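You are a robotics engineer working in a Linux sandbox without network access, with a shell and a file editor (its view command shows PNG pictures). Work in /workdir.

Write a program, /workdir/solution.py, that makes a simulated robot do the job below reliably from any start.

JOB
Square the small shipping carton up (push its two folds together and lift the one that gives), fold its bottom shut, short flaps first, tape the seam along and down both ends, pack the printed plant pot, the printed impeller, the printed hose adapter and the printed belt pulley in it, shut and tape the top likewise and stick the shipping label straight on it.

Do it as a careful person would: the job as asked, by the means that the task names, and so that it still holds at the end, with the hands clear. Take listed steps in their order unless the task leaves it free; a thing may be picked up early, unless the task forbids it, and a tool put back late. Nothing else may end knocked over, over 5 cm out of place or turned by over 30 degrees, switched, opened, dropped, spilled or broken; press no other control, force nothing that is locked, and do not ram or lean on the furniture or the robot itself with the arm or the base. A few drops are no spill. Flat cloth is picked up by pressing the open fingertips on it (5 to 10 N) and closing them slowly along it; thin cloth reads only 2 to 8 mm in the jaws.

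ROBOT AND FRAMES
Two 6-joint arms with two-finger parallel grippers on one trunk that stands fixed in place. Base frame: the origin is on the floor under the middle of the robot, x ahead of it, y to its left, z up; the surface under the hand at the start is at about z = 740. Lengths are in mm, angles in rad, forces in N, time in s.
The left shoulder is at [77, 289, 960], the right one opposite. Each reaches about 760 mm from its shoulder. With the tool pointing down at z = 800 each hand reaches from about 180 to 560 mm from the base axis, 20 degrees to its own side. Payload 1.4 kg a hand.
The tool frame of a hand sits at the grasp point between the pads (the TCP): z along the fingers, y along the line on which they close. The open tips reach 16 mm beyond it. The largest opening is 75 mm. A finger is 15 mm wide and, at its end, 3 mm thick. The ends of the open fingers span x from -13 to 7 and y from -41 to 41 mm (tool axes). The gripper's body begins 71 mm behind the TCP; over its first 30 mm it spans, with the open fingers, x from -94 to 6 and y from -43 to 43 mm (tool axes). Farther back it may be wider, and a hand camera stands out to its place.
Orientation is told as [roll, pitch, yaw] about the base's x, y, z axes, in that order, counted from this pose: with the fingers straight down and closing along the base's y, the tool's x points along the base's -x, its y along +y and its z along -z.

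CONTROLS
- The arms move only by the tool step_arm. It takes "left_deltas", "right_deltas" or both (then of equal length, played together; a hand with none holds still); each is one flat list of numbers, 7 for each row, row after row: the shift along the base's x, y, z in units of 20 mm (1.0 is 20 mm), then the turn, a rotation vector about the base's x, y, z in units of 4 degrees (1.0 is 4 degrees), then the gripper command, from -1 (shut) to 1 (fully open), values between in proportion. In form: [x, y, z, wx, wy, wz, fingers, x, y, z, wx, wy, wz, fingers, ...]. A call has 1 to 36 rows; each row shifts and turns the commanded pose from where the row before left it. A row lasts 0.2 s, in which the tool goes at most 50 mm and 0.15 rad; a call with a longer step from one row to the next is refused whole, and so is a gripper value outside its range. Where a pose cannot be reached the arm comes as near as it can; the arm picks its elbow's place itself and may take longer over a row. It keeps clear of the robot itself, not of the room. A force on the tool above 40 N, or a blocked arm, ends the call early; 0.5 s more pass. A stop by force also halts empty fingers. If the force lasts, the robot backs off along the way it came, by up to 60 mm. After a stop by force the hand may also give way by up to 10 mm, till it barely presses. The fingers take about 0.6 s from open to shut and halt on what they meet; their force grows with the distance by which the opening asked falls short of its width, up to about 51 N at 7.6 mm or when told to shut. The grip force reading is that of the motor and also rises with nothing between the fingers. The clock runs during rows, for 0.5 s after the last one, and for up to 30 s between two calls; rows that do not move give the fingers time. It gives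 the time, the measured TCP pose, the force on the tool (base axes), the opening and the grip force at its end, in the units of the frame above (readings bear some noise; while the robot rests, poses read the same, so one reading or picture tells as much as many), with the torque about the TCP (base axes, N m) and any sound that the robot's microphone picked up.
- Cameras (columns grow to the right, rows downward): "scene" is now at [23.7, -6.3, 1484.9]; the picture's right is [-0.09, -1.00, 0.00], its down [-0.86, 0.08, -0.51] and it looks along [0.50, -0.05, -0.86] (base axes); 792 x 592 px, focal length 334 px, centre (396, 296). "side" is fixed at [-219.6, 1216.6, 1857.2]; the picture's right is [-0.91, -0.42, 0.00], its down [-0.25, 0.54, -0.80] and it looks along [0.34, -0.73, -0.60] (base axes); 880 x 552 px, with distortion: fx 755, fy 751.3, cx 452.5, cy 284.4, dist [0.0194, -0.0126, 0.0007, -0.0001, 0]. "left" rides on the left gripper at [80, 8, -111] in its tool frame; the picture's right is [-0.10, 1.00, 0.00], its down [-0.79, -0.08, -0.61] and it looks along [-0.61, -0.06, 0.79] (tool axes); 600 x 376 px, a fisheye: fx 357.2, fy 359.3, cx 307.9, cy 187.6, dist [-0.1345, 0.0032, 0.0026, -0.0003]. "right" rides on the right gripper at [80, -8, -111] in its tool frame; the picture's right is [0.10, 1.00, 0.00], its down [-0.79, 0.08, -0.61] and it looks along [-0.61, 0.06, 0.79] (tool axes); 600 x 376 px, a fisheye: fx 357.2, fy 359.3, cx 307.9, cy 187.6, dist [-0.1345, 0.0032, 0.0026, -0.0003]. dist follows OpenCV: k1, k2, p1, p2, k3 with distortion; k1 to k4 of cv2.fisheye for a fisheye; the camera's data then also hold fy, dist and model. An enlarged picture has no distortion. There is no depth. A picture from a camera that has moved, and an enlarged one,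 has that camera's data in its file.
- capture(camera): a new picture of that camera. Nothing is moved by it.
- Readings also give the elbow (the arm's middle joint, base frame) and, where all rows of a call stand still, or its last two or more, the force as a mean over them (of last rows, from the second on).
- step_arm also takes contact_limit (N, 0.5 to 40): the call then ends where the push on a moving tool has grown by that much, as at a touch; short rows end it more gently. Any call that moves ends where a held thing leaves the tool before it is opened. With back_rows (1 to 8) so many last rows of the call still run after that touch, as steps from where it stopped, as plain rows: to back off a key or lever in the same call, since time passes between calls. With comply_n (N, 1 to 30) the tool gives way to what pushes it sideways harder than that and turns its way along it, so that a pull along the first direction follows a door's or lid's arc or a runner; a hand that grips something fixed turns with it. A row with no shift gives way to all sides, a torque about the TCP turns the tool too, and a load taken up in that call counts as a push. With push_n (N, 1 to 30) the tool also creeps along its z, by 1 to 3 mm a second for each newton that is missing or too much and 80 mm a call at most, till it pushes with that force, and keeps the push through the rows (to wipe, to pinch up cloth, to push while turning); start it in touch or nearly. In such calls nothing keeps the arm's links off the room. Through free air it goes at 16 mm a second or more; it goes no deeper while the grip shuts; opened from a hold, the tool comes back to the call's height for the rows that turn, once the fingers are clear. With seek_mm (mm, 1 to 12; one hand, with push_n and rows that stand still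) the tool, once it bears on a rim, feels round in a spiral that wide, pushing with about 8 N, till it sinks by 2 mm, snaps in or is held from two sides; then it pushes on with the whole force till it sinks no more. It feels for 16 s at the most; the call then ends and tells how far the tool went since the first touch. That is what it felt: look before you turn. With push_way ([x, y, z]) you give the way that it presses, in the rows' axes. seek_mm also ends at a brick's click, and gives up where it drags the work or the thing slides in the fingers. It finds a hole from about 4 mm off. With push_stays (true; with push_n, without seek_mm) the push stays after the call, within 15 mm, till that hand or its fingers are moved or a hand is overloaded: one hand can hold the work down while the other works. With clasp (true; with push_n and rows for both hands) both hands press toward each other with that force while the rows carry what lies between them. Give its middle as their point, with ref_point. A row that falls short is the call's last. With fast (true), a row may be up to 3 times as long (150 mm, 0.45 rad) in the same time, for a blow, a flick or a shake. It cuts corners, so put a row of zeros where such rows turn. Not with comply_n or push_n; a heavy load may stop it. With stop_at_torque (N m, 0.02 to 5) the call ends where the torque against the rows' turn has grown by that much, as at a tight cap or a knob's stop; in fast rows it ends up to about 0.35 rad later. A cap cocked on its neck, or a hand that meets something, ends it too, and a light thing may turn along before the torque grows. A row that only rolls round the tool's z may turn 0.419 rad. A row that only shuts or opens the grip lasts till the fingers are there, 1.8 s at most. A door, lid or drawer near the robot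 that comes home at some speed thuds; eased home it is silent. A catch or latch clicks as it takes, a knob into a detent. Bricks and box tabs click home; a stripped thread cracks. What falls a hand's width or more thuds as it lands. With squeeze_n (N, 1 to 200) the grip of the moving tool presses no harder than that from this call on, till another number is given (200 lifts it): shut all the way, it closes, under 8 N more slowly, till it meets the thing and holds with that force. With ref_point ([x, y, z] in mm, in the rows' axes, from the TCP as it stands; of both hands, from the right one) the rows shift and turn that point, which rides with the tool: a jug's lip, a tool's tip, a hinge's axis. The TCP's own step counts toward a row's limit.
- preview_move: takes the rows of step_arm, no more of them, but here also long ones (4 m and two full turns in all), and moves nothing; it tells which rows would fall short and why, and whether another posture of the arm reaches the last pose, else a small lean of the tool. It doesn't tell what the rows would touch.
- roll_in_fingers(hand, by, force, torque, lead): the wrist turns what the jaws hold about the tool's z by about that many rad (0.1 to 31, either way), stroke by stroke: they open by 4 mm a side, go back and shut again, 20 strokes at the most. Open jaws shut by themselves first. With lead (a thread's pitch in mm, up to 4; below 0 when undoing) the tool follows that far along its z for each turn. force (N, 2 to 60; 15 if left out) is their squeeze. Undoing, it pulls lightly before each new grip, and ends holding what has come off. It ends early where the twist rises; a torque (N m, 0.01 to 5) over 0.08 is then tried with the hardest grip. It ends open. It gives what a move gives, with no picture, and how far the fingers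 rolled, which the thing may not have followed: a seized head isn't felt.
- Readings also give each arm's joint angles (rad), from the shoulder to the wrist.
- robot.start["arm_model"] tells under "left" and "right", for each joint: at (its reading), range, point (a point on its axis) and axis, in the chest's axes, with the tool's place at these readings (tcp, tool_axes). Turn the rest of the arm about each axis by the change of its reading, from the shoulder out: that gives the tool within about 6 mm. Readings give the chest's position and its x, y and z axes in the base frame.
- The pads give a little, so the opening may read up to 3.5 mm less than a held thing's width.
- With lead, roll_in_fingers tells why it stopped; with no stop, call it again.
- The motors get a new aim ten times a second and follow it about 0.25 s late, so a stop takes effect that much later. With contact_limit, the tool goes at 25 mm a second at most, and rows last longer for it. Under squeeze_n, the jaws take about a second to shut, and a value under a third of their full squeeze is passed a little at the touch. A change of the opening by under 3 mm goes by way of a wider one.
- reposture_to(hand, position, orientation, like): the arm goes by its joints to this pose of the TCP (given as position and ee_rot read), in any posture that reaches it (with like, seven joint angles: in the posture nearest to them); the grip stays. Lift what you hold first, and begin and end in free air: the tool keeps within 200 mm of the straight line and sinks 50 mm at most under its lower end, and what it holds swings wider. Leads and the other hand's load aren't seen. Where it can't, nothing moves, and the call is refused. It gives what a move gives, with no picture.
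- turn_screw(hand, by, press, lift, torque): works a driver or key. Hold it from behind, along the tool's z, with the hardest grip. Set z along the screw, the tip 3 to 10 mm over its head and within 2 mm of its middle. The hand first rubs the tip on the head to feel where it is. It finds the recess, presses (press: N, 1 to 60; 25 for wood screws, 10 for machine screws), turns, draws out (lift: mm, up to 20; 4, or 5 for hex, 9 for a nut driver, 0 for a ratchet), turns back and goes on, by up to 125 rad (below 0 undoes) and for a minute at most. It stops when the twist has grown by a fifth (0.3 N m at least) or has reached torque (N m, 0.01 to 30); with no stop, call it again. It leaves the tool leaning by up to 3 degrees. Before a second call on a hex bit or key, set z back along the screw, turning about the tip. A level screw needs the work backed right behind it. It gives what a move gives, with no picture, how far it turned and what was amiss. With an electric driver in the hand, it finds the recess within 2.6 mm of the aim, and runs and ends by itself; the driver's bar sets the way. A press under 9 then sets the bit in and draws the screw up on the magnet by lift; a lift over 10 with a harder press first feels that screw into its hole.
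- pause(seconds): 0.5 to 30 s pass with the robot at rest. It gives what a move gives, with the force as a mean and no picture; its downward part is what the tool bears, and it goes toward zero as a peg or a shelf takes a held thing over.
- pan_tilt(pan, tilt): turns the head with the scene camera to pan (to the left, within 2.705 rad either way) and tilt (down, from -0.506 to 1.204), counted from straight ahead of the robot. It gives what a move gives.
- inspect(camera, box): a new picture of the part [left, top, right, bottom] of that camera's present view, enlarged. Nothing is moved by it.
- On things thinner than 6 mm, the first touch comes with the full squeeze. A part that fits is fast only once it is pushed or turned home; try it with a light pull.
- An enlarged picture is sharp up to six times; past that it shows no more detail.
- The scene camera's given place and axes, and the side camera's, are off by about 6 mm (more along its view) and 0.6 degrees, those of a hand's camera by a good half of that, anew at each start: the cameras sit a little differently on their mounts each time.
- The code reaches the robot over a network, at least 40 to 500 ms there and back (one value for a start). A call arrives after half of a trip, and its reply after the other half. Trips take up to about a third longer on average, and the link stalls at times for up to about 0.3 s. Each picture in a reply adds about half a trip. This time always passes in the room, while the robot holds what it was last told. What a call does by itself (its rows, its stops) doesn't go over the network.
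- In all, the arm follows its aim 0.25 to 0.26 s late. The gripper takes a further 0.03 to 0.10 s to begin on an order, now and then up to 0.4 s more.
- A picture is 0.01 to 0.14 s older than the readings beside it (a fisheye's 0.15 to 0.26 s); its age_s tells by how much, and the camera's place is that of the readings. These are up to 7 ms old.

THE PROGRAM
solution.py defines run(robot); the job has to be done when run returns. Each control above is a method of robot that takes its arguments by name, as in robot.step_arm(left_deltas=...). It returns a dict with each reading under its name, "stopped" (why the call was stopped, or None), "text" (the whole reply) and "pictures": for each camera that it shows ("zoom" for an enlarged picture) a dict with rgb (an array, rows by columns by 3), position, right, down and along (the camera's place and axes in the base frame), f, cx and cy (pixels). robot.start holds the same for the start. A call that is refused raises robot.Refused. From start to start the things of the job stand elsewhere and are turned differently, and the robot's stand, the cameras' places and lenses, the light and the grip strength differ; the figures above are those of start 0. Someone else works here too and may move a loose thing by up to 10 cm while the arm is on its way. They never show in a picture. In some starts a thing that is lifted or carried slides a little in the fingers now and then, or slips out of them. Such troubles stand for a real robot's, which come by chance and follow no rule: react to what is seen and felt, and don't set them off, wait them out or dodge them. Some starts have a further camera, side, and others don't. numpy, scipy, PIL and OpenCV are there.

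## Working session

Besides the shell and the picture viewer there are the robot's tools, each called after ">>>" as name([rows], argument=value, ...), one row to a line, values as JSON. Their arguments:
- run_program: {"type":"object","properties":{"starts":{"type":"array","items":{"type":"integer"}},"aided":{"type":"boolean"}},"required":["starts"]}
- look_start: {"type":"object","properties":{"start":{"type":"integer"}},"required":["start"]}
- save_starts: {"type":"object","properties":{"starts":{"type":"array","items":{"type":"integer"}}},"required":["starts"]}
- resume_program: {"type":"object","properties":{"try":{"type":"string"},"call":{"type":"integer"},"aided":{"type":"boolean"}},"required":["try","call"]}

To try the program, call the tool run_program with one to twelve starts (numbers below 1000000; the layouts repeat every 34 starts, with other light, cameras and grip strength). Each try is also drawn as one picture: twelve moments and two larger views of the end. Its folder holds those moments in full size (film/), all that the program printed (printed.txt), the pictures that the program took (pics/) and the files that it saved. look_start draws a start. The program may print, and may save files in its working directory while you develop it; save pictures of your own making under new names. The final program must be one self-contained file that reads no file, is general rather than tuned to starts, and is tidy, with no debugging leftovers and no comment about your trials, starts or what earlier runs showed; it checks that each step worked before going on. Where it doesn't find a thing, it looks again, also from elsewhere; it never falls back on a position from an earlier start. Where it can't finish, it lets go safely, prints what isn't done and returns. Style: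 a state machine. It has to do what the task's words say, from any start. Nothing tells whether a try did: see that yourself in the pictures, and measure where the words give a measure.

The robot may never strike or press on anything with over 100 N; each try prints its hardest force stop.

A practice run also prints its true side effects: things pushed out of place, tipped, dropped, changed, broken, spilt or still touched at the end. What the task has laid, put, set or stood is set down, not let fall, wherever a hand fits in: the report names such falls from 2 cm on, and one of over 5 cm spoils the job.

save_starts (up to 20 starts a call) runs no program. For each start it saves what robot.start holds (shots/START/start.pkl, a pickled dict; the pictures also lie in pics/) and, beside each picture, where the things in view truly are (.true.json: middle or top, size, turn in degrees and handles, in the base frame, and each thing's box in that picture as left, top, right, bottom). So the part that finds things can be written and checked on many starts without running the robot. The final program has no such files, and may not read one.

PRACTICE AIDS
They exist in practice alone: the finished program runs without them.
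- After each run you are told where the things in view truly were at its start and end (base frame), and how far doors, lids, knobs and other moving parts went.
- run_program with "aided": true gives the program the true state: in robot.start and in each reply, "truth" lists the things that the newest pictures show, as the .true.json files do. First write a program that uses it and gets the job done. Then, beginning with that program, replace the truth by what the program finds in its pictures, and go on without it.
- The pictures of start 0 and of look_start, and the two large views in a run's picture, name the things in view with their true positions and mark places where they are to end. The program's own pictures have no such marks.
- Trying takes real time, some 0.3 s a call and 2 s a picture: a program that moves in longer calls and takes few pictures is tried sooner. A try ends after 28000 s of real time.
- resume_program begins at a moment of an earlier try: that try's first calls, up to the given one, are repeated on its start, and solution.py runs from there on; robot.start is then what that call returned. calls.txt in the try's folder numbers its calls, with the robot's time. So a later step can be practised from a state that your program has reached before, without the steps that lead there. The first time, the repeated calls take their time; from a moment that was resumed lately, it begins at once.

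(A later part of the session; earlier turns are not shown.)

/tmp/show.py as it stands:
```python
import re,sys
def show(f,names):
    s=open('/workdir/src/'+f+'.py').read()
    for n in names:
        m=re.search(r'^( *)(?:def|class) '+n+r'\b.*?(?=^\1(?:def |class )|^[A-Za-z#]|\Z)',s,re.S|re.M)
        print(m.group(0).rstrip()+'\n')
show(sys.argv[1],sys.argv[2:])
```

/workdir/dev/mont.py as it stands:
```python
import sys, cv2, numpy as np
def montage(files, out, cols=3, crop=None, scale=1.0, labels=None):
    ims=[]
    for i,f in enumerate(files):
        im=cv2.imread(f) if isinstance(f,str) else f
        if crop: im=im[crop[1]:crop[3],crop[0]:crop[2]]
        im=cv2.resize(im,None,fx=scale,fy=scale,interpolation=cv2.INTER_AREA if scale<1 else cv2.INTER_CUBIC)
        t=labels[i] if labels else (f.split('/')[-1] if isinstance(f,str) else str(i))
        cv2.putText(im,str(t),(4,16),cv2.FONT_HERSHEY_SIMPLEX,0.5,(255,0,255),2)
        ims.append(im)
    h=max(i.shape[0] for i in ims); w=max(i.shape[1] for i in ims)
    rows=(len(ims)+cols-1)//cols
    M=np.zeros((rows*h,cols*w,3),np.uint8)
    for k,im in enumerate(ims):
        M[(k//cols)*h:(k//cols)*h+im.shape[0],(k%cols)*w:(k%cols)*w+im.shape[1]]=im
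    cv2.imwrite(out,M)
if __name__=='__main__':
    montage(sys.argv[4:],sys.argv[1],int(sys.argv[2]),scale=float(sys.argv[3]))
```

>>> run_program(starts=[124,125,126,127,128,129,130,131,132,133,134,135])

```text
start 124: the program ran to its end; ended at 1493 s after 631 calls; force stops 0; side effects: none; picture: runs/133_start124/film.png
truly, at the start (base frame, mm): small shipping carton middle [461.0, 41.0, 742.0], turned -66.0 degrees; printed plant pot middle [586.0, 282.0, 764.0], turned -90.0 degrees; small shipping carton inside top [421.0, 23.0, 818.0], turned -66.0 degrees; printed impeller middle [455.0, 256.0, 753.0], turned -103.0 degrees; printed hose adapter middle [480.0, -288.0, 759.0], turned -179.0 degrees; printed belt pulley middle [510.0, -374.0, 751.0], turned -4.0 degrees; shipping label middle [714.0, 262.0, 815.0], turned -10.0 degrees; small shipping carton front bottom flap middle [380.0, 5.0, 742.0], turned to 0.0 degrees (shut 90.0, open 0.0); small shipping carton left bottom flap middle [370.0, 39.0, 748.0], turned to 0.0 degrees (shut 90.0, open 0.0); small shipping carton back bottom flap middle [442.0, -132.0, 751.0], turned to 0.0 degrees (shut 90.0, open 0.0); cooling duct middle [455.0, 532.0, 750.0], turned -90.0 degrees; small shipping carton left wall middle [447.0, 74.0, 748.0], turned to 2.0 degrees (shut 90.0, open 0.0); steel thumb nut middle [450.0, 650.0, 749.0], turned -90.0 degrees; small shipping carton back wall middle [523.0, -95.0, 751.0], turned to 178.0 degrees (shut 90.0, open 0.0); silicone heater cover middle [540.0, 520.0, 751.0], turned -90.0 degrees; small shipping carton left top flap middle [525.0, 108.0, 748.0], turned to 0.0 degrees (shut 90.0, open 0.0)
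truly, at the end (base frame, mm): small shipping carton middle [505.0, 2.0, 792.0], turned -37.0 degrees; printed plant pot middle [455.0, -89.0, 767.0], turned -122.0 degrees; small shipping carton inside top [459.0, -59.0, 748.0], turned -37.0 degrees; printed impeller middle [528.0, -93.0, 760.0], turned -134.0 degrees; printed hose adapter middle [453.0, -37.0, 765.0], turned 54.0 degrees; printed belt pulley middle [387.0, -37.0, 758.0], turned -164.0 degrees; shipping label middle [443.0, -69.0, 845.0], turned -126.0 degrees; small shipping carton back top flap middle [438.0, -92.0, 843.0], turned to 90.3 degrees (shut 90.0, open 0.0); small shipping carton right top flap middle [518.0, -106.0, 839.0], turned to 91.0 degrees (shut 90.0, open 0.0)
truly, parts that move: small shipping carton front bottom flap turns from 90 (shut) to 0 (open) degrees: 0 at the start, -0.1 to 90.7 on the way, 90 at the end; small shipping carton left bottom flap turns from 90 (shut) to 0 (open) degrees: 0 at the start, 0 to 159 on the way, 89.7 at the end; small shipping carton back bottom flap turns from 90 (shut) to 0 (open) degrees: 0 at the start, -2.2 to 91 on the way, 90 at the end; small shipping carton left wall turns from 90 (shut) to 0 (open) degrees: 2 at the start, 2 to 135 on the way, 88.7 at the end; small shipping carton back wall turns from 90 (shut) to 0 (open) degrees: 178 at the start, 45 to 178 on the way, 91.3 at the end; small shipping carton left top flap turns from 90 (shut) to 0 (open) degrees: 0 at the start, -22 to 156.1 on the way, 94.6 at the end; small shipping carton front top flap turns from 90 (shut) to 0 (open) degrees: 0 at the start, -26.3 to 90.5 on the way, 90.4 at the end; small shipping carton back top flap turns from 90 (shut) to 0 (open) degrees: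 0 at the start, -26 to 90.5 on the way, 90.3 at the end
make_room: the belt pulley was not under the hand
The job is done.

start 125: the program ran to its end; ended at 1130 s after 549 calls; force stops 0; side effects: none; picture: runs/133_start125/film.png
truly, at the start (base frame, mm): small shipping carton middle [530.0, 135.0, 742.0], turned -90.0 degrees; printed plant pot middle [489.0, 470.0, 764.0], turned -124.0 degrees; small shipping carton inside top [485.0, 135.0, 818.0], turned -90.0 degrees; printed impeller middle [428.0, 348.0, 753.0], turned -103.0 degrees; printed hose adapter middle [440.0, -166.0, 759.0], turned 170.0 degrees; printed belt pulley middle [398.0, -336.0, 751.0], turned -43.0 degrees; shipping label middle [642.0, 357.0, 815.0], turned -45.0 degrees; cooling duct middle [455.0, 582.0, 750.0], turned -90.0 degrees; steel thumb nut middle [450.0, 700.0, 749.0], turned -90.0 degrees; small shipping carton back bottom flap middle [441.0, -15.0, 751.0], turned to 0.0 degrees (shut 90.0, open 0.0); silicone heater cover middle [540.0, 570.0, 751.0], turned -90.0 degrees; small shipping carton front bottom flap middle [441.0, 135.0, 742.0], turned to 0.0 degrees (shut 90.0, open 0.0); small shipping carton back wall middle [530.0, -15.0, 751.0], turned to 178.0 degrees (shut 90.0, open 0.0); small shipping carton left bottom flap middle [445.0, 170.0, 748.0], turned to 0.0 degrees (shut 90.0, open 0.0); clogged nozzle middle [620.0, 584.0, 764.0], turned -90.0 degrees; new nozzle middle [620.0, 536.0, 764.0], turned -90.0 degrees
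truly, at the end (base frame, mm): small shipping carton middle [534.0, 16.0, 792.0], turned -45.0 degrees; printed plant pot middle [473.0, -67.0, 767.0], turned 141.0 degrees; small shipping carton inside top [480.0, -39.0, 748.0], turned -45.0 degrees; printed impeller middle [549.0, -88.0, 760.0], turned -163.0 degrees; printed hose adapter middle [479.0, -11.0, 765.0], turned -89.0 degrees; printed belt pulley middle [420.0, -10.0, 758.0], turned 98.0 degrees; shipping label middle [467.0, -47.0, 845.0], turned -134.0 degrees
truly, parts that move: small shipping carton back bottom flap turns from 90 (shut) to 0 (open) degrees: 0 at the start, -4.2 to 90.6 on the way, 90 at the end; small shipping carton front bottom flap turns from 90 (shut) to 0 (open) degrees: 0 at the start, -0.1 to 90.7 on the way, 90 at the end; small shipping carton back wall turns from 90 (shut) to 0 (open) degrees: 178 at the start, 45.6 to 178 on the way, 92.5 at the end; small shipping carton left bottom flap turns from 90 (shut) to 0 (open) degrees: 0 at the start, 0 to 170 on the way, 89.7 at the end; small shipping carton back top flap turns from 90 (shut) to 0 (open) degrees: 0 at the start, -28.4 to 90.4 on the way, 90.3 at the end; small shipping carton left wall turns from 90 (shut) to 0 (open) degrees: 2 at the start, 2 to 134.4 on the way, 87.5 at the end; small shipping carton front top flap turns from 90 (shut) to 0 (open) degrees: 0 at the start, -15.3 to 90.4 on the way, 90.3 at the end; small shipping carton left top flap turns from 90 (shut) to 0 (open) degrees: 0 at the start, -16 to 156.1 on the way, 94.7 at the end
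fold_long_flaps: the move ended early: a pose was out of reach
fold_long_flaps: the move ended early: a pose was out of reach
The job is done.

start 126: the program ran to its end; ended at 1320 s after 559 calls; force stops 0; side effects: none; picture: runs/133_start126/film.png
truly, at the start (base frame, mm): small shipping carton middle [518.0, 58.0, 742.0], turned -98.0 degrees; printed plant pot middle [391.0, 275.0, 764.0], turned -174.0 degrees; small shipping carton inside top [474.0, 64.0, 818.0], turned -98.0 degrees; printed impeller middle [478.0, 306.0, 753.0], turned -98.0 degrees; printed hose adapter middle [429.0, -217.0, 759.0], turned 85.0 degrees; printed belt pulley middle [391.0, -346.0, 751.0], turned -131.0 degrees; shipping label middle [666.0, 308.0, 815.0], turned -15.0 degrees; small shipping carton left bottom flap middle [439.0, 105.0, 748.0], turned to 0.0 degrees (shut 90.0, open 0.0); small shipping carton front bottom flap middle [430.0, 71.0, 742.0], turned to 0.0 degrees (shut 90.0, open 0.0); small shipping carton back bottom flap middle [409.0, -78.0, 751.0], turned to 0.0 degrees (shut 90.0, open 0.0); small shipping carton left wall middle [523.0, 93.0, 748.0], turned to 2.0 degrees (shut 90.0, open 0.0); small shipping carton back wall middle [497.0, -90.0, 751.0], turned to 178.0 degrees (shut 90.0, open 0.0); small shipping carton left top flap middle [607.0, 81.0, 748.0], turned to 0.0 degrees (shut 90.0, open 0.0); small shipping carton front top flap middle [606.0, 45.0, 742.0], turned to 0.0 degrees (shut 90.0, open 0.0); small shipping carton back top flap middle [585.0, -103.0, 751.0], turned to 0.0 degrees (shut 90.0, open 0.0); label feeder middle [673.0, 333.0, 777.0], turned -15.0 degrees
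truly, at the end (base frame, mm): small shipping carton middle [533.0, -8.0, 792.0], turned -43.0 degrees; printed plant pot middle [465.0, -87.0, 767.0], turned 147.0 degrees; small shipping carton inside top [481.0, -64.0, 748.0], turned -43.0 degrees; printed impeller middle [544.0, -105.0, 760.0], turned -157.0 degrees; printed hose adapter middle [481.0, -36.0, 765.0], turned -61.0 degrees; printed belt pulley middle [414.0, -41.0, 758.0], turned 80.0 degrees; shipping label middle [469.0, -68.0, 845.0], turned -132.0 degrees; small shipping carton back top flap middle [459.0, -96.0, 843.0], turned to 90.2 degrees (shut 90.0, open 0.0); small shipping carton right top flap middle [536.0, -117.0, 839.0], turned to 90.6 degrees (shut 90.0, open 0.0)
truly, parts that move: small shipping carton left bottom flap turns from 90 (shut) to 0 (open) degrees: 0 at the start, 0 to 170.8 on the way, 89.7 at the end; small shipping carton front bottom flap turns from 90 (shut) to 0 (open) degrees: 0 at the start, -0.1 to 90.7 on the way, 90 at the end; small shipping carton back bottom flap turns from 90 (shut) to 0 (open) degrees: 0 at the start, -2.2 to 90.7 on the way, 90 at the end; small shipping carton left wall turns from 90 (shut) to 0 (open) degrees: 2 at the start, 2 to 135 on the way, 87.5 at the end; small shipping carton back wall turns from 90 (shut) to 0 (open) degrees: 178 at the start, 45 to 178 on the way, 92.5 at the end; small shipping carton left top flap turns from 90 (shut) to 0 (open) degrees: 0 at the start, -21.3 to 156.2 on the way, 94.8 at the end; small shipping carton front top flap turns from 90 (shut) to 0 (open) degrees: 0 at the start, -22.2 to 90.4 on the way, 90.3 at the end; small shipping carton back top flap turns from 90 (shut) to 0 (open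) degrees: 0 at the start, -25.8 to 90.4 on the way, 90.2 at the end
fold_long_flaps: the move ended early: a pose was out of reach
The job is done.

start 127: the program ran to its end; ended at 1541 s after 638 calls; force stops 1, the hardest at 40 N; side effects: none; picture: runs/133_start127/film.png
truly, at the start (base frame, mm): small shipping carton middle [447.0, -76.0, 742.0], turned -84.0 degrees; printed plant pot middle [392.0, 285.0, 764.0], turned -47.0 degrees; small shipping carton inside top [402.0, -81.0, 818.0], turned -84.0 degrees; printed impeller middle [353.0, 138.0, 753.0], turned 33.0 degrees; printed hose adapter middle [292.0, -353.0, 759.0], turned 76.0 degrees; printed belt pulley middle [299.0, -479.0, 751.0], turned -13.0 degrees; shipping label middle [535.0, 197.0, 815.0], turned -77.0 degrees; small shipping carton left bottom flap middle [358.0, -50.0, 748.0], turned to 0.0 degrees (shut 90.0, open 0.0); small shipping carton front bottom flap middle [358.0, -86.0, 742.0], turned to 0.0 degrees (shut 90.0, open 0.0); small shipping carton back bottom flap middle [374.0, -235.0, 751.0], turned to 0.0 degrees (shut 90.0, open 0.0); small shipping carton left wall middle [443.0, -41.0, 748.0], turned to 2.0 degrees (shut 90.0, open 0.0); small shipping carton right bottom flap middle [382.0, -269.0, 744.0], turned to -0.0 degrees (shut 90.0, open 0.0); small shipping carton back wall middle [463.0, -225.0, 751.0], turned to 178.0 degrees (shut 90.0, open 0.0); small shipping carton left top flap middle [527.0, -32.0, 748.0], turned to 0.0 degrees (shut 90.0, open 0.0); small shipping carton right wall middle [466.0, -260.0, 744.0], turned to 2.0 degrees (shut 90.0, open 0.0); label feeder middle [561.0, 203.0, 777.0], turned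 -77.0 degrees
truly, at the end (base frame, mm): small shipping carton middle [449.0, -48.0, 792.0], turned -41.0 degrees; printed plant pot middle [397.0, -140.0, 769.0], turned -90.0 degrees; small shipping carton inside top [400.0, -107.0, 748.0], turned -41.0 degrees; printed impeller middle [470.0, -150.0, 760.0], turned 62.0 degrees; printed hose adapter middle [394.0, -82.0, 765.0], turned -124.0 degrees; printed belt pulley middle [327.0, -77.0, 758.0], turned -152.0 degrees; shipping label middle [375.0, -123.0, 845.0], turned -132.0 degrees; small shipping carton back top flap middle [375.0, -137.0, 843.0], turned to 90.4 degrees (shut 90.0, open 0.0); small shipping carton right top flap middle [456.0, -155.0, 838.0], turned to 91.7 degrees (shut 90.0, open 0.0); small shipping carton front top flap middle [425.0, -77.0, 843.0], turned to 90.4 degrees (shut 90.0, open 0.0); small shipping carton back wall middle [350.0, -166.0, 792.0], turned to 90.5 degrees (shut 90.0, open 0.0)
truly, parts that move: small shipping carton left bottom flap turns from 90 (shut) to 0 (open) degrees: 0 at the start, 0 to 155.7 on the way, 89.7 at the end; small shipping carton front bottom flap turns from 90 (shut) to 0 (open) degrees: 0 at the start, -0.1 to 91.1 on the way, 90 at the end; small shipping carton back bottom flap turns from 90 (shut) to 0 (open) degrees: 0 at the start, 0 to 91.2 on the way, 90 at the end; small shipping carton left wall turns from 90 (shut) to 0 (open) degrees: 2 at the start, 2 to 135 on the way, 89.5 at the end; small shipping carton right bottom flap turns from 90 (shut) to 0 (open) degrees: -0 at the start, -0 to 171.5 on the way, 89.7 at the end; small shipping carton back wall turns from 90 (shut) to 0 (open) degrees: 178 at the start,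 45 to 178 on the way, 90.5 at the end; small shipping carton left top flap turns from 90 (shut) to 0 (open) degrees: 0 at the start, -22 to 156 on the way, 94.6 at the end; small shipping carton right wall turns from 90 (shut) to 0 (open) degrees: 2 at the start, 2 to 135 on the way, 89.5 at the end
pack: the move ended early: stopped in row 3 (left hand): the force on the tool passed its limit at 40 N (the readings are from after the stop); the commanded pose is now the measured one
pack: the impeller is not in the hand
The job is done.

start 128: the program ran to its end; ended at 1230 s after 602 calls; force stops 0; side effects: none; picture: runs/133_start128/film.png
truly, at the start (base frame, mm): small shipping carton middle [518.0, 47.0, 742.0], turned -93.0 degrees; printed plant pot middle [489.0, 355.0, 764.0], turned -42.0 degrees; small shipping carton inside top [474.0, 50.0, 818.0], turned -93.0 degrees; printed impeller middle [524.0, 216.0, 753.0], turned 157.0 degrees; printed hose adapter middle [419.0, -270.0, 759.0], turned 131.0 degrees; printed belt pulley middle [456.0, -442.0, 751.0], turned -36.0 degrees; shipping label middle [664.0, 250.0, 815.0], turned -40.0 degrees; small shipping carton back bottom flap middle [421.0, -98.0, 751.0], turned to 0.0 degrees (shut 90.0, open 0.0); small shipping carton left bottom flap middle [435.0, 87.0, 748.0], turned to 0.0 degrees (shut 90.0, open 0.0); small shipping carton front bottom flap middle [430.0, 52.0, 742.0], turned to 0.0 degrees (shut 90.0, open 0.0); small shipping carton back wall middle [510.0, -102.0, 751.0], turned to 178.0 degrees (shut 90.0, open 0.0); small shipping carton left wall middle [520.0, 82.0, 748.0], turned to 2.0 degrees (shut 90.0, open 0.0); small shipping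 carton back top flap middle [599.0, -107.0, 751.0], turned to 0.0 degrees (shut 90.0, open 0.0); small shipping carton left top flap middle [605.0, 78.0, 748.0], turned to 0.0 degrees (shut 90.0, open 0.0); small shipping carton front top flap middle [607.0, 42.0, 742.0], turned to 0.0 degrees (shut 90.0, open 0.0); cooling duct middle [455.0, 482.0, 750.0], turned -90.0 degrees
truly, at the end (base frame, mm): small shipping carton middle [529.0, -5.0, 792.0], turned -43.0 degrees; printed plant pot middle [473.0, -94.0, 767.0], turned -85.0 degrees; small shipping carton inside top [477.0, -61.0, 748.0], turned -43.0 degrees; printed impeller middle [546.0, -103.0, 760.0], turned 103.0 degrees; printed hose adapter middle [480.0, -44.0, 764.0], turned -58.0 degrees; printed belt pulley middle [418.0, -40.0, 758.0], turned 118.0 degrees; shipping label middle [460.0, -73.0, 845.0], turned -132.0 degrees; small shipping carton back top flap middle [456.0, -94.0, 843.0], turned to 90.3 degrees (shut 90.0, open 0.0); small shipping carton right top flap middle [533.0, -114.0, 839.0], turned to 90.5 degrees (shut 90.0, open 0.0)
truly, parts that move: small shipping carton back bottom flap turns from 90 (shut) to 0 (open) degrees: 0 at the start, -3 to 90.7 on the way, 90 at the end; small shipping carton left bottom flap turns from 90 (shut) to 0 (open) degrees: 0 at the start, 0 to 168.3 on the way, 89.7 at the end; small shipping carton front bottom flap turns from 90 (shut) to 0 (open) degrees: 0 at the start, -0.1 to 90.6 on the way, 90 at the end; small shipping carton back wall turns from 90 (shut) to 0 (open) degrees: 178 at the start, 45 to 178 on the way, 92.5 at the end; small shipping carton left wall turns from 90 (shut) to 0 (open) degrees: 2 at the start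, 2 to 135 on the way, 87.5 at the end; small shipping carton back top flap turns from 90 (shut) to 0 (open) degrees: 0 at the start, -27.2 to 90.4 on the way, 90.3 at the end; small shipping carton left top flap turns from 90 (shut) to 0 (open) degrees: 0 at the start, -24.5 to 156.1 on the way, 94.7 at the end; small shipping carton front top flap turns from 90 (shut) to 0 (open) degrees: 0 at the start, -26.4 to 90.4 on the way, 90.3 at the end
crease_short_flaps: a short flap did not give
return_gun: the move ended early: a pose was out of reach
The job is done.

start 129: the program ran to its end; ended at 490 s after 275 calls; force stops 0; side effects: none; picture: runs/133_start129/film.png
truly, at the start (base frame, mm): small shipping carton middle [502.0, 66.0, 742.0], turned -70.0 degrees; printed plant pot middle [436.0, 275.0, 764.0], turned 32.0 degrees; small shipping carton inside top [460.0, 51.0, 818.0], turned -70.0 degrees; printed impeller middle [541.0, 264.0, 753.0], turned -7.0 degrees; printed hose adapter middle [397.0, -218.0, 759.0], turned 11.0 degrees; printed belt pulley middle [378.0, -327.0, 751.0], turned -81.0 degrees; shipping label middle [712.0, 318.0, 815.0], turned -66.0 degrees; cooling duct middle [455.0, 532.0, 750.0], turned -90.0 degrees; steel thumb nut middle [450.0, 650.0, 749.0], turned -90.0 degrees; small shipping carton front bottom flap middle [419.0, 35.0, 742.0], turned to 0.0 degrees (shut 90.0, open 0.0); small shipping carton left bottom flap middle [410.0, 70.0, 748.0], turned to 0.0 degrees (shut 90.0, open 0.0); small shipping carton back bottom flap middle [471.0, -105.0, 751.0], turned to 0.0 degrees (shut 90.0, open 0.0); silicone heater cover middle [540.0, 520.0, 751.0], turned -90.0 degrees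; small shipping carton left wall middle [490.0, 99.0, 748.0], turned to 2.0 degrees (shut 90.0, open 0.0); small shipping carton back wall middle [554.0, -74.0, 751.0], turned to 178.0 degrees (shut 90.0, open 0.0); clogged nozzle middle [620.0, 534.0, 764.0], turned -90.0 degrees
truly, at the end (base frame, mm): small shipping carton middle [423.0, -131.0, 866.0], turned -39.0 degrees; printed plant pot middle [390.0, 337.0, 764.0], turned 42.0 degrees; small shipping carton inside top [471.0, -71.0, 911.0], turned -39.0 degrees; printed impeller middle [525.0, 390.0, 753.0], turned 38.0 degrees; printed hose adapter middle [387.0, -418.0, 759.0], turned -8.0 degrees; printed belt pulley middle [378.0, -327.0, 751.0], turned -81.0 degrees; shipping label middle [712.0, 318.0, 815.0], turned -66.0 degrees; small shipping carton front bottom flap middle [442.0, -107.0, 940.0], turned to 53.3 degrees (shut 90.0, open 0.0); small shipping carton right bottom flap middle [533.0, -119.0, 904.0], turned to 103.8 degrees (shut 90.0, open 0.0); small shipping carton back bottom flap middle [505.0, -39.0, 940.0], turned to 53.5 degrees (shut 90.0, open 0.0); small shipping carton left bottom flap middle [415.0, -27.0, 909.0], turned to 96.4 degrees (shut 90.0, open 0.0); small shipping carton right wall middle [561.0, -143.0, 866.0], turned to 87.7 degrees (shut 90.0, open 0.0)
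truly, parts that move: small shipping carton front bottom flap turns from 90 (shut) to 0 (open) degrees: 0 at the start, -0.1 to 90.5 on the way, 53.3 at the end; small shipping carton left bottom flap turns from 90 (shut) to 0 (open) degrees: 0 at the start, 0 to 160 on the way, 96.4 at the end; small shipping carton back bottom flap turns from 90 (shut) to 0 (open) degrees: 0 at the start, -2.5 to 90.7 on the way, 53.5 at the end; small shipping carton left wall turns from 90 (shut) to 0 (open) degrees: 2 at the start, 2 to 135 on the way, 87.7 at the end; small shipping carton back wall turns from 90 (shut) to 0 (open) degrees: 178 at the start, 45 to 178 on the way, 92.3 at the end; small shipping carton left top flap turns from 90 (shut) to 0 (open) degrees: 0 at the start, 0 to 0.4 on the way, 0.3 at the end; small shipping carton front top flap turns from 90 (shut) to 0 (open) degrees: 0 at the start, -0.5 to 3.9 on the way, 1.4 at the end; small shipping carton back top flap turns from 90 (shut) to 0 (open) degrees: 0 at the start, 0 to 1.8 on the way, 1.5 at the end
tape: the move ended early: stopped in row 27 (right hand): the held thing left the tool; the commanded pose is now the measured one
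tape: the right hand cannot reach [ 829. -365.  831.]
tape: the right hand cannot reach [ 829. -366.  831.]
tape: the right hand cannot reach [ 830. -366.  831.]
tape: the right hand cannot reach [ 829. -366.  831.]
Not done: tape its bottom; pack the parts; fold its top shut; tape its top; put the tape gun back; stick the label on

start 130: the program ran to its end; ended at 1197 s after 582 calls; force stops 0; side effects: none; picture: runs/133_start130/film.png
truly, at the start (base frame, mm): small shipping carton middle [383.0, 104.0, 742.0], turned -77.0 degrees; printed plant pot middle [390.0, 374.0, 764.0], turned 134.0 degrees; small shipping carton inside top [340.0, 94.0, 818.0], turned -77.0 degrees; printed impeller middle [305.0, 277.0, 753.0], turned -26.0 degrees; printed hose adapter middle [370.0, -257.0, 759.0], turned 81.0 degrees; printed belt pulley middle [317.0, -397.0, 751.0], turned -46.0 degrees; shipping label middle [544.0, 269.0, 815.0], turned -9.0 degrees; small shipping carton back bottom flap middle [330.0, -62.0, 751.0], turned to 0.0 degrees (shut 90.0, open 0.0); steel thumb nut middle [350.0, 600.0, 749.0], turned -90.0 degrees; cooling duct middle [355.0, 482.0, 750.0], turned -90.0 degrees; small shipping carton back wall middle [416.0, -42.0, 751.0], turned to 178.0 degrees (shut 90.0, open 0.0); small shipping carton front bottom flap middle [297.0, 84.0, 742.0], turned to 0.0 degrees (shut 90.0, open 0.0); silicone heater cover middle [440.0, 470.0, 751.0], turned -90.0 degrees; small shipping carton left bottom flap middle [293.0, 119.0, 748.0], turned to 0.0 degrees (shut 90.0, open 0.0); small shipping carton left wall middle [375.0, 138.0, 748.0], turned to 2.0 degrees (shut 90.0, open 0.0); small shipping carton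 back top flap middle [503.0, -23.0, 751.0], turned to 0.0 degrees (shut 90.0, open 0.0)
truly, at the end (base frame, mm): small shipping carton middle [486.0, -62.0, 792.0], turned -41.0 degrees; printed plant pot middle [419.0, -138.0, 767.0], turned 34.0 degrees; small shipping carton inside top [435.0, -119.0, 748.0], turned -41.0 degrees; printed impeller middle [497.0, -155.0, 760.0], turned -16.0 degrees; printed hose adapter middle [431.0, -89.0, 765.0], turned -119.0 degrees; printed belt pulley middle [369.0, -86.0, 758.0], turned 53.0 degrees; shipping label middle [422.0, -128.0, 845.0], turned -131.0 degrees; small shipping carton back top flap middle [413.0, -152.0, 843.0], turned to 90.3 degrees (shut 90.0, open 0.0); small shipping carton right top flap middle [492.0, -170.0, 839.0], turned to 90.8 degrees (shut 90.0, open 0.0); small shipping carton front top flap middle [461.0, -90.0, 843.0], turned to 90.4 degrees (shut 90.0, open 0.0); small shipping carton back wall middle [388.0, -180.0, 792.0], turned to 91.9 degrees (shut 90.0, open 0.0); small shipping carton left top flap middle [382.0, -72.0, 836.0], turned to 94.6 degrees (shut 90.0, open 0.0); small shipping carton right wall middle [521.0, -195.0, 792.0], turned to 88.1 degrees (shut 90.0, open 0.0)
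truly, parts that move: small shipping carton back bottom flap turns from 90 (shut) to 0 (open) degrees: 0 at the start, -2.6 to 90.8 on the way, 90 at the end; small shipping carton back wall turns from 90 (shut) to 0 (open) degrees: 178 at the start, 45 to 178 on the way, 91.9 at the end; small shipping carton front bottom flap turns from 90 (shut) to 0 (open) degrees: 0 at the start, -0.1 to 90.8 on the way, 90 at the end; small shipping carton left bottom flap turns from 90 (shut) to 0 (open) degrees: 0 at the start, 0 to 172 on the way, 89.7 at the end; small shipping carton left wall turns from 90 (shut) to 0 (open) degrees: 2 at the start, 2 to 135 on the way, 88.1 at the end; small shipping carton back top flap turns from 90 (shut) to 0 (open) degrees: 0 at the start, -26.4 to 90.5 on the way, 90.3 at the end; small shipping carton front top flap turns from 90 (shut) to 0 (open) degrees: 0 at the start, -16.2 to 90.5 on the way, 90.4 at the end; small shipping carton right bottom flap turns from 90 (shut) to 0 (open) degrees: -0 at the start, -0 to 172 on the way, 89.9 at the end
return_gun: the move ended early: a pose was out of reach
The job is done.

start 131: the program ran to its end; ended at 1293 s after 592 calls; force stops 1, the hardest at 40 N; side effects: none; picture: runs/133_start131/film.png
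truly, at the start (base frame, mm): small shipping carton middle [408.0, 20.0, 742.0], turned -96.0 degrees; printed plant pot middle [310.0, 241.0, 764.0], turned 17.0 degrees; small shipping carton inside top [363.0, 24.0, 818.0], turned -96.0 degrees; printed impeller middle [427.0, 212.0, 753.0], turned 54.0 degrees; printed hose adapter middle [334.0, -298.0, 759.0], turned -17.0 degrees; printed belt pulley middle [320.0, -457.0, 751.0], turned 52.0 degrees; shipping label middle [600.0, 269.0, 815.0], turned -28.0 degrees; cooling duct middle [355.0, 482.0, 750.0], turned -90.0 degrees; steel thumb nut middle [350.0, 600.0, 749.0], turned -90.0 degrees; silicone heater cover middle [440.0, 470.0, 751.0], turned -90.0 degrees; small shipping carton back bottom flap middle [304.0, -120.0, 751.0], turned to 0.0 degrees (shut 90.0, open 0.0); small shipping carton back wall middle [392.0, -130.0, 751.0], turned to 178.0 degrees (shut 90.0, open 0.0); clogged nozzle middle [520.0, 484.0, 764.0], turned -90.0 degrees; new nozzle middle [520.0, 436.0, 764.0], turned -90.0 degrees; small shipping carton back top flap middle [481.0, -139.0, 751.0], turned to 0.0 degrees (shut 90.0, open 0.0); small shipping carton front bottom flap middle [319.0, 29.0, 742.0], turned to 0.0 degrees (shut 90.0, open 0.0)
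truly, at the end (base frame, mm): small shipping carton middle [499.0, -6.0, 792.0], turned -32.0 degrees; printed plant pot middle [455.0, -96.0, 767.0], turned -3.0 degrees; small shipping carton inside top [459.0, -71.0, 748.0], turned -32.0 degrees; printed impeller middle [530.0, -98.0, 760.0], turned 31.0 degrees; printed hose adapter middle [431.0, -30.0, 766.0], turned 89.0 degrees; printed belt pulley middle [379.0, -47.0, 758.0], turned -68.0 degrees; shipping label middle [445.0, -88.0, 845.0], turned -121.0 degrees; small shipping carton back top flap middle [441.0, -106.0, 843.0], turned to 90.3 degrees (shut 90.0, open 0.0); small shipping carton right top flap middle [522.0, -111.0, 839.0], turned to 90.3 degrees (shut 90.0, open 0.0)
truly, parts that move: small shipping carton back bottom flap turns from 90 (shut) to 0 (open) degrees: 0 at the start, -2 to 91.3 on the way, 90 at the end; small shipping carton back wall turns from 90 (shut) to 0 (open) degrees: 178 at the start, 45 to 178 on the way, 91.3 at the end; small shipping carton back top flap turns from 90 (shut) to 0 (open) degrees: 0 at the start, -27.5 to 90.4 on the way, 90.3 at the end; small shipping carton front bottom flap turns from 90 (shut) to 0 (open) degrees: 0 at the start, -0.1 to 91.6 on the way, 90 at the end; small shipping carton left wall turns from 90 (shut) to 0 (open) degrees: 2 at the start, 2 to 135 on the way, 88.7 at the end; small shipping carton left bottom flap turns from 90 (shut) to 0 (open) degrees: 0 at the start, 0 to 172 on the way, 89.7 at the end; small shipping carton left top flap turns from 90 (shut) to 0 (open) degrees: 0 at the start, -24.4 to 134 on the way, 90 at the end; small shipping carton front top flap turns from 90 (shut) to 0 (open) degrees: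 0 at the start, -23.5 to 90.3 on the way, 90.1 at the end
make_room: the move ended early: stopped in row 5 (right hand): the held thing left the tool; the commanded pose is now the measured one
pack: the move ended early: stopped in row 2 (right hand): the force on the tool passed its limit at 40 N (the readings are from after the stop); the commanded pose is now the measured one
The job is done.

start 132: the program ran to its end; ended at 1216 s after 627 calls; force stops 0; side effects: none; picture: runs/133_start132/film.png
truly, at the start (base frame, mm): small shipping carton middle [501.0, 45.0, 742.0], turned -92.0 degrees; printed plant pot middle [660.0, 181.0, 764.0], turned -81.0 degrees; small shipping carton inside top [456.0, 47.0, 818.0], turned -92.0 degrees; printed impeller middle [442.0, 273.0, 753.0], turned -7.0 degrees; printed hose adapter middle [331.0, -218.0, 759.0], turned -2.0 degrees; printed belt pulley middle [346.0, -390.0, 751.0], turned -31.0 degrees; shipping label middle [592.0, 307.0, 815.0], turned -45.0 degrees; small shipping carton back bottom flap middle [406.0, -101.0, 751.0], turned to 0.0 degrees (shut 90.0, open 0.0); small shipping carton back wall middle [495.0, -104.0, 751.0], turned to 178.0 degrees (shut 90.0, open 0.0); small shipping carton front bottom flap middle [412.0, 49.0, 742.0], turned to 0.0 degrees (shut 90.0, open 0.0); small shipping carton left bottom flap middle [417.0, 84.0, 748.0], turned to 0.0 degrees (shut 90.0, open 0.0); small shipping carton back top flap middle [584.0, -108.0, 751.0], turned to 0.0 degrees (shut 90.0, open 0.0); small shipping carton left wall middle [502.0, 80.0, 748.0], turned to 2.0 degrees (shut 90.0, open 0.0); small shipping carton front top flap middle [590.0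, 42.0, 742.0], turned to 0.0 degrees (shut 90.0, open 0.0); red tape gun middle [594.0, -306.0, 769.0], turned 10.0 degrees; small shipping carton left top flap middle [587.0, 77.0, 748.0], turned to 0.0 degrees (shut 90.0, open 0.0)
truly, at the end (base frame, mm): small shipping carton middle [511.0, -29.0, 792.0], turned -40.0 degrees; printed plant pot middle [460.0, -119.0, 767.0], turned -80.0 degrees; small shipping carton inside top [462.0, -88.0, 748.0], turned -40.0 degrees; printed impeller middle [528.0, -125.0, 760.0], turned -23.0 degrees; printed hose adapter middle [456.0, -61.0, 765.0], turned 127.0 degrees; printed belt pulley middle [392.0, -64.0, 758.0], turned 150.0 degrees; shipping label middle [448.0, -99.0, 845.0], turned -130.0 degrees; small shipping carton back top flap middle [442.0, -121.0, 843.0], turned to 90.4 degrees (shut 90.0, open 0.0); small shipping carton right top flap middle [521.0, -138.0, 834.0], turned to 97.4 degrees (shut 90.0, open 0.0)
truly, parts that move: small shipping carton back bottom flap turns from 90 (shut) to 0 (open) degrees: 0 at the start, -4 to 90.7 on the way, 90 at the end; small shipping carton back wall turns from 90 (shut) to 0 (open) degrees: 178 at the start, 45 to 178 on the way, 92.4 at the end; small shipping carton front bottom flap turns from 90 (shut) to 0 (open) degrees: 0 at the start, -0.1 to 90.7 on the way, 90 at the end; small shipping carton left bottom flap turns from 90 (shut) to 0 (open) degrees: 0 at the start, 0 to 171.7 on the way, 89.7 at the end; small shipping carton back top flap turns from 90 (shut) to 0 (open) degrees: 0 at the start, -21.5 to 90.5 on the way, 90.4 at the end; small shipping carton left wall turns from 90 (shut) to 0 (open) degrees: 2 at the start, 2 to 135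 on the way, 87.6 at the end; small shipping carton front top flap turns from 90 (shut) to 0 (open) degrees: 0 at the start, -12.5 to 90.5 on the way, 90.4 at the end; small shipping carton left top flap turns from 90 (shut) to 0 (open) degrees: 0 at the start, -27.2 to 156.1 on the way, 94.7 at the end
pack: the impeller was not under the hand
fold_long_flaps: the move ended early: a pose was out of reach
return_gun: the move ended early: a pose was out of reach
The job is done.

start 133: the program ran to its end; ended at 1187 s after 571 calls; force stops 0; side effects: none; picture: runs/133_start133/film.png
truly, at the start (base frame, mm): small shipping carton middle [483.0, 105.0, 742.0], turned -80.0 degrees; printed plant pot middle [435.0, 426.0, 764.0], turned 39.0 degrees; small shipping carton inside top [439.0, 98.0, 818.0], turned -80.0 degrees; printed impeller middle [597.0, 308.0, 753.0], turned 121.0 degrees; printed hose adapter middle [422.0, -204.0, 759.0], turned -44.0 degrees; printed belt pulley middle [439.0, -329.0, 751.0], turned -127.0 degrees; shipping label middle [714.0, 372.0, 815.0], turned -83.0 degrees; small shipping carton back bottom flap middle [420.0, -57.0, 751.0], turned to 0.0 degrees (shut 90.0, open 0.0); small shipping carton front bottom flap middle [395.0, 91.0, 742.0], turned to 0.0 degrees (shut 90.0, open 0.0); small shipping carton left bottom flap middle [393.0, 126.0, 748.0], turned to 0.0 degrees (shut 90.0, open 0.0); small shipping carton back wall middle [507.0, -42.0, 751.0], turned to 178.0 degrees (shut 90.0, open 0.0); small shipping carton left wall middle [477.0, 140.0, 748.0], turned to 2.0 degrees (shut 90.0, open 0.0); cooling duct middle [455.0, 582.0, 750.0], turned -90.0 degrees; small shipping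 carton back top flap middle [595.0, -28.0, 751.0], turned to 0.0 degrees (shut 90.0, open 0.0); steel thumb nut middle [450.0, 700.0, 749.0], turned -90.0 degrees; silicone heater cover middle [540.0, 570.0, 751.0], turned -90.0 degrees
truly, at the end (base frame, mm): small shipping carton middle [552.0, 8.0, 793.0], turned -48.0 degrees; printed plant pot middle [484.0, -59.0, 767.0], turned -28.0 degrees; small shipping carton inside top [495.0, -44.0, 748.0], turned -48.0 degrees; printed impeller middle [550.0, -84.0, 760.0], turned 79.0 degrees; printed hose adapter middle [500.0, -11.0, 765.0], turned 116.0 degrees; printed belt pulley middle [434.0, -11.0, 758.0], turned 31.0 degrees; shipping label middle [485.0, -55.0, 851.0], turned -141.0 degrees
truly, parts that move: small shipping carton back bottom flap turns from 90 (shut) to 0 (open) degrees: 0 at the start, -1.9 to 90.6 on the way, 89.9 at the end; small shipping carton front bottom flap turns from 90 (shut) to 0 (open) degrees: 0 at the start, -1.5 to 90.9 on the way, 89.9 at the end; small shipping carton left bottom flap turns from 90 (shut) to 0 (open) degrees: 0 at the start, 0 to 172 on the way, 89.7 at the end; small shipping carton back wall turns from 90 (shut) to 0 (open) degrees: 178 at the start, 45 to 178 on the way, 92.5 at the end; small shipping carton left wall turns from 90 (shut) to 0 (open) degrees: 2 at the start, 2 to 135 on the way, 87.5 at the end; small shipping carton back top flap turns from 90 (shut) to 0 (open) degrees: 0 at the start, -27 to 90.5 on the way, 90.2 at the end; small shipping carton front top flap turns from 90 (shut) to 0 (open) degrees: 0 at the start, -15.7 to 89.8 on the way, 89.7 at the end; small shipping carton left top flap turns from 90 (shut) to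 0 (open) degrees: 0 at the start, -19.2 to 156.1 on the way, 94.6 at the end
The job is done.

start 134: the program ran to its end; ended at 1268 s after 552 calls; force stops 0; side effects: none; picture: runs/133_start134/film.png
truly, at the start (base frame, mm): small shipping carton middle [530.0, 85.0, 742.0], turned -90.0 degrees; printed plant pot middle [456.0, 413.0, 764.0], turned 123.0 degrees; small shipping carton inside top [485.0, 85.0, 818.0], turned -90.0 degrees; printed impeller middle [458.0, 316.0, 753.0], turned 130.0 degrees; printed hose adapter middle [439.0, -221.0, 759.0], turned -166.0 degrees; printed belt pulley middle [422.0, -345.0, 751.0], turned -42.0 degrees; shipping label middle [642.0, 307.0, 815.0], turned -45.0 degrees; small shipping carton back bottom flap middle [441.0, -65.0, 751.0], turned to 0.0 degrees (shut 90.0, open 0.0); cooling duct middle [455.0, 532.0, 750.0], turned -90.0 degrees; steel thumb nut middle [450.0, 650.0, 749.0], turned -90.0 degrees; small shipping carton right bottom flap middle [445.0, -100.0, 744.0], turned to -0.0 degrees (shut 90.0, open 0.0); small shipping carton front bottom flap middle [441.0, 85.0, 742.0], turned to 0.0 degrees (shut 90.0, open 0.0); small shipping carton left bottom flap middle [445.0, 120.0, 748.0], turned to 0.0 degrees (shut 90.0, open 0.0); silicone heater cover middle [540.0, 520.0, 751.0], turned -90.0 degrees; small shipping carton back wall middle [530.0, -65.0, 751.0], turned to 178.0 degrees (shut 90.0, open 0.0); small shipping carton left wall middle [530.0, 120.0, 748.0], turned to 2.0 degrees (shut 90.0, open 0.0)
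truly, at the end (base frame, mm): small shipping carton middle [520.0, 3.0, 793.0], turned -38.0 degrees; printed plant pot middle [467.0, -81.0, 767.0], turned 65.0 degrees; small shipping carton inside top [473.0, -58.0, 748.0], turned -38.0 degrees; printed impeller middle [545.0, -91.0, 760.0], turned 97.0 degrees; printed hose adapter middle [466.0, -30.0, 765.0], turned -110.0 degrees; printed belt pulley middle [398.0, -29.0, 758.0], turned 151.0 degrees; shipping label middle [451.0, -73.0, 845.0], turned -128.0 degrees; small shipping carton back top flap middle [448.0, -88.0, 843.0], turned to 90.3 degrees (shut 90.0, open 0.0)
truly, parts that move: small shipping carton back bottom flap turns from 90 (shut) to 0 (open) degrees: 0 at the start, -0.2 to 90.9 on the way, 89.9 at the end; small shipping carton right bottom flap turns from 90 (shut) to 0 (open) degrees: -0 at the start, -0 to 169 on the way, 89.9 at the end; small shipping carton front bottom flap turns from 90 (shut) to 0 (open) degrees: 0 at the start, -0.1 to 91.4 on the way, 89.9 at the end; small shipping carton left bottom flap turns from 90 (shut) to 0 (open) degrees: 0 at the start, 0 to 163.3 on the way, 89.7 at the end; small shipping carton back wall turns from 90 (shut) to 0 (open) degrees: 178 at the start, 45 to 178 on the way, 89.9 at the end; small shipping carton left wall turns from 90 (shut) to 0 (open) degrees: 2 at the start, 2 to 135 on the way, 90.1 at the end; small shipping carton back top flap turns from 90 (shut) to 0 (open) degrees: 0 at the start, -26.6 to 90.6 on the way, 90.3 at the end; small shipping carton front top flap turns from 90 (shut) to 0 (open) degrees: 0 at the start, -23 to 90.4 on the way, 90.2 at the end
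The job is done.

start 135: the program ran to its end; ended at 109 s after 137 calls; force stops 0; side effects: none; picture: runs/133_start135/film.png
truly, at the start (base frame, mm): small shipping carton middle [420.0, -11.0, 742.0], turned -106.0 degrees; printed plant pot middle [387.0, 293.0, 764.0], turned 133.0 degrees; small shipping carton inside top [378.0, 1.0, 818.0], turned -106.0 degrees; printed impeller middle [388.0, 194.0, 753.0], turned -158.0 degrees; printed hose adapter middle [340.0, -305.0, 759.0], turned -96.0 degrees; printed belt pulley middle [306.0, -462.0, 751.0], turned -92.0 degrees; shipping label middle [581.0, 305.0, 815.0], turned -28.0 degrees; cooling duct middle [355.0, 532.0, 750.0], turned -90.0 degrees; small shipping carton back bottom flap middle [294.0, -131.0, 751.0], turned to 0.0 degrees (shut 90.0, open 0.0); silicone heater cover middle [440.0, 520.0, 751.0], turned -90.0 degrees; small shipping carton right bottom flap middle [288.0, -165.0, 744.0], turned to -0.0 degrees (shut 90.0, open 0.0); small shipping carton back wall middle [379.0, -155.0, 751.0], turned to 178.0 degrees (shut 90.0, open 0.0); steel thumb nut middle [350.0, 650.0, 749.0], turned -90.0 degrees; small shipping carton back top flap middle [464.0, -180.0, 751.0], turned to 0.0 degrees (shut 90.0, open 0.0); new nozzle middle [520.0, 486.0, 764.0], turned -90.0 degrees; small shipping carton front bottom flap middle [335.0, 14.0, 742.0], turned to 0.0 degrees (shut 90.0, open 0.0)
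truly, at the end (base frame, mm): small shipping carton middle [420.0, -11.0, 742.0], turned -106.0 degrees; printed plant pot middle [387.0, 293.0, 764.0], turned 133.0 degrees; small shipping carton inside top [378.0, 1.0, 818.0], turned -106.0 degrees; printed impeller middle [388.0, 194.0, 753.0], turned -158.0 degrees; printed hose adapter middle [340.0, -305.0, 759.0], turned -96.0 degrees; printed belt pulley middle [306.0, -462.0, 751.0], turned -92.0 degrees; shipping label middle [581.0, 305.0, 815.0], turned -28.0 degrees
truly, parts that move: small shipping carton back bottom flap turns from 90 (shut) to 0 (open) degrees: 0 at the start, 0 to 0 on the way, 0 at the end; small shipping carton right bottom flap turns from 90 (shut) to 0 (open) degrees: -0 at the start, -0 to -0 on the way, -0 at the end; small shipping carton back wall turns from 90 (shut) to 0 (open) degrees: 178 at the start, 178 to 178 on the way, 178 at the end; small shipping carton back top flap turns from 90 (shut) to 0 (open) degrees: 0 at the start, 0 to 0 on the way, 0 at the end; small shipping carton front bottom flap turns from 90 (shut) to 0 (open) degrees: 0 at the start, 0 to 0 on the way, 0 at the end
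survey: the label was not found
survey: the label was not found
survey: the label was not found
survey: the label was not found
survey: the label was not found
Not done: square the carton up; fold its bottom shut; tape its bottom; pack the parts; fold its top shut; tape its top; put the tape gun back; stick the label on
```

```bash
cd /workdir; python3 dev/mont.py view/a.png 4 .5 $(for s in 124 125 126 127 128 129 130 131 132 133 134 135; do ls runs/133_start$s/pics/*zoom.png | tail -1; done); python3 /tmp/show.py 60_job survey take_up_gun take_gun reach_round lay_gun; grep -n "def find_label" -A48 src/20_vision.py
```

```text
    def survey(self):
        scene = self.scene
        self.travel(**{hand: rest_aim(hand).opened(SHUT) for hand in HANDS})
        view = self.eyes.calibrate()
        scene.bench = find_bench(view) or self.search("table", find_bench)
        scene.carton = find_flat(view, scene.bench) or self.search("carton", lambda other: find_flat(other, scene.bench))
        self.look_for_gun()
        self.look_for_label()
        for part in PARTS:
            self.look_for_part(part, view)
        view.hide([scene.carton.put(corners(FLAT_LOW, FLAT_HIGH))])
        scene.board = find_board(view, scene.bench)
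        self.plan = best_plan(scene)
        return "make_room"

    def take_up_gun(self):
        """Takes the gun the way in which it works, after laying it afresh where it has strayed too far for that."""
        self.look_for_gun()
        found, planned = (gun_sweep(spot, [REVERSED_GRIP]).cost(self.scene.boxes("gun")) for spot in (self.scene.gun, self.plan.parking))
        if found > planned + 600:
            self.carry_gun(self.plan.parking)
            self.look_for_gun()
        self.take_gun(REVERSED_GRIP)

    def take_gun(self, grip):
        arms, scene = self.arms, self.scene
        aim = self.reach_round("right", lambda spot: gun_grip_aim(spot, grip, 0, 60), scene.gun, refine_gun, "gun")
        if not aim:
            raise Trouble("the tape gun was not under the hand")
        if not 17 < arms.fingers("right", SHUT) < 27:
            arms.fingers("right", 60)
            raise Trouble("the tape gun was not gripped")
        self.gun_home = self.gun_home or scene.gun
        self.grip, arms.burden["right"], scene.gun = grip, gun_burden(grip), None
        arms.move(10, right=aim.shifted(75 * Z).opened(SHUT))

    def reach_round(self, hand, aim_of, spot, refine, thing):
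        """Brings the open fingers round a thing, by the hand's camera and by the feel of the table.

        aim_of(spot) is the grip on it. Gives that grip as it turned out, or None where the thing is not at the spot.
        """
        arms = self.arms
        self.travel(**{hand: aim_of(spot).shifted(66 * Z)})
        seen = refine(self.eyes.from_hand(hand), spot, None)
        if seen and 15 < seen.off(spot)[0] < 45:
            spot = seen
            self.travel(thing, **{hand: aim_of(spot).shifted(66 * Z)})
            seen = refine(self.eyes.from_hand(hand), spot, None)
        if not seen or seen.off(spot)[0] > 15:
            return None
        spot = Spot(*(spot.origin + .6 * (seen.origin - spot.origin - arms.beyond(hand, arms.aim[hand])))[:2], spot.yaw)
        height = 14
        for _ in range(2):              # a touch well above the table may be a finger that has landed on the thing
            grip = aim_of(spot)
            low = grip.shifted((TABLE + height + 12 - grip.tip[2]) * Z)
            arms.move(12, **{hand: [low.shifted(22 * Z), low]})
            height += 12 - arms.touch(height + 40, **{hand: (low, -Z)})[hand] - 7 * abs(grip.axes[2, 0])
            arms.move(**{hand: grip.shifted((height + 5) * Z)})
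            spot = seen = refine(self.eyes.from_hand(hand), seen, height)
            if not seen or norm(aim_of(seen).tip - grip.tip) > 25:
                arms.move(15, **{hand: low.shifted(50 * Z)})
                return None
            if height < 10:
                break
        grip = aim_of(seen).shifted((height + 3) * Z)
        arms.move(8, **{hand: grip})
        arms.settle(hand)
        return grip

    def lay_gun(self, spot):
        arms = self.arms
        self.travel(speed=26, right=gun_grip_aim(spot, self.grip, 70))
        arms.move(12, right=gun_grip_aim(spot, self.grip, 15))
        arms.move(5, right=gun_grip_aim(spot, self.grip, 0))
        arms.burden["right"] = None
        arms.move(5, right=gun_grip_aim(spot, self.grip, -1))
        if arms.beyond("right", arms.aim["right"])[2] > 15:         # the gun has sagged in the fingers, and swings level in a light grip
            arms.fingers("right", SHUT, 10)
            arms.move(5, right=arms.aim["right"].pushing(-2 * Z))
            arms.move(5, right=arms.aim["right"].free())
        arms.fingers("right", 56)
        arms.move(18, right=gun_grip_aim(spot, self.grip, 80))
        self.grip, self.scene.gun = None, spot

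295:def find_label(view, bench):
296-    """The label on its dark feeder: its middle, with x towards its free end."""
297-    dark = view.colour("navy", "black") & (view.silhouette([work_top(bench, 80)]) > 0) & (view.seen > 0)
298-    speck = np.ones((int(view.focal[0] / 220) | 1,) * 2, np.uint8)
299-    dark = cv2.morphologyEx(dark.astype(np.uint8), cv2.MORPH_OPEN, speck)
300-    patches = cv2.findContours(cv2.morphologyEx(dark, cv2.MORPH_CLOSE, speck, iterations=3), cv2.RETR_EXTERNAL, cv2.CHAIN_APPROX_SIMPLE)[0]
301-    paper = cv2.morphologyEx((view.hsv[2] > .8).astype(np.uint8), cv2.MORPH_CLOSE, speck, iterations=3) > 0
302-    label = LABEL + vec(LABEL_AHEAD, 0, LABEL_HEIGHT)
303-    for hull in sorted(map(cv2.convexHull, patches), key=cv2.contourArea, reverse=True)[:4]:
304-        feeder = cv2.fillConvexPoly(np.zeros(view.size, np.uint8), hull, 1) > 0
305-        match = Match(view, lambda v: [[Spot(*v).put(FEEDER)], [Spot(*v).put(label)]], view.evidence(feeder), view.evidence(paper))
306-        for middle in view.blobs(feeder, TABLE + 40, 12000):
307-            values = match.best([(*middle[:2], yaw) for yaw in range(-180, 180, 8)], (8, 8, 5))
308-            if match.quality(values) > .85 and match.spill(values) < .1:
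309-                return Spot(*Spot(*values).at(LABEL_AHEAD)[:2], wrap(values[2]))
310-    return None
311-
312-
313-def refine_label(view, carton, label, height=1, dip=0):
314-    """The label's spot, seen against the carton's top, or None where it is not about there.
315-
316-    Its free end is so high over that top; from there it dips by an angle and sags further.
317-    """
318-    def model(v):
319-        angles = dip + (v[3] * vec(0, .4, .75, .95, 1) if dip else np.zeros(5))
320-        line = (LABEL_LENGTH / 2, 0, UPRIGHT + height) \
321-            + np.cumsum([0 * X] + [leaning(-X, 90 - angle) for angle in angles], 0) * LABEL_LENGTH / 5
322-        edges = Spot(*v[:3]).put(line[:, None] + LABEL_WIDTH / 2 * vec(Y, -Y))
323-        return [[np.vstack(pair) for pair in zip(edges, edges[1:])]]
324-
325-    view.seen = view.silhouette([carton.put(corners((4 - END, 4 - FLANK, UPRIGHT), (END - 4, FLANK - 4, UPRIGHT)))])
326-    match = Match(view, model, view.evidence(view.colour("paper"), view.colour("black", "slate", "grey")))
327-    values = match.best([(label.x + x, label.y + y, label.yaw, 15) for x in (-20, 0, 20) for y in (-20, 0, 20)], (6, 6, 5, 8))
328-    return Spot(*values[:3]) if match.quality(values) > .8 else None
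329-
330-
331-def fit_carton(view, guess, shape, extra=(), reach=0):
332-    """Fits shape(*extra) to the picture near a guess; gives its spot, the extra values and the fit's quality."""
333-    match = Match(view, lambda v: [[Spot(*v[:3]).put(body) for body in shape(*v[3:])]],
334-                  view.evidence(view.colour("card"), view.colour("black")))
335-    shifts = np.arange(-reach, reach + 1, 25) if reach else (-18, 0, 18)
336-    guesses = [(guess.x + x, guess.y + y, guess.yaw + yaw, *extra) for x in shifts for y in shifts
337-               for yaw in ((-20, 0, 20) if reach else (0,))]
338-    values = match.best(guesses, (8, 8, 4) + (8,) * len(extra))
339-    return Spot(*values[:3]), values[3:], match.quality(values) - match.spill(values)
340-
341-
342-def find_posture(view, guess, depth, height):
343-    """About where the squared carton is, and which way up, by where its dark inside or its tape shows."""
```

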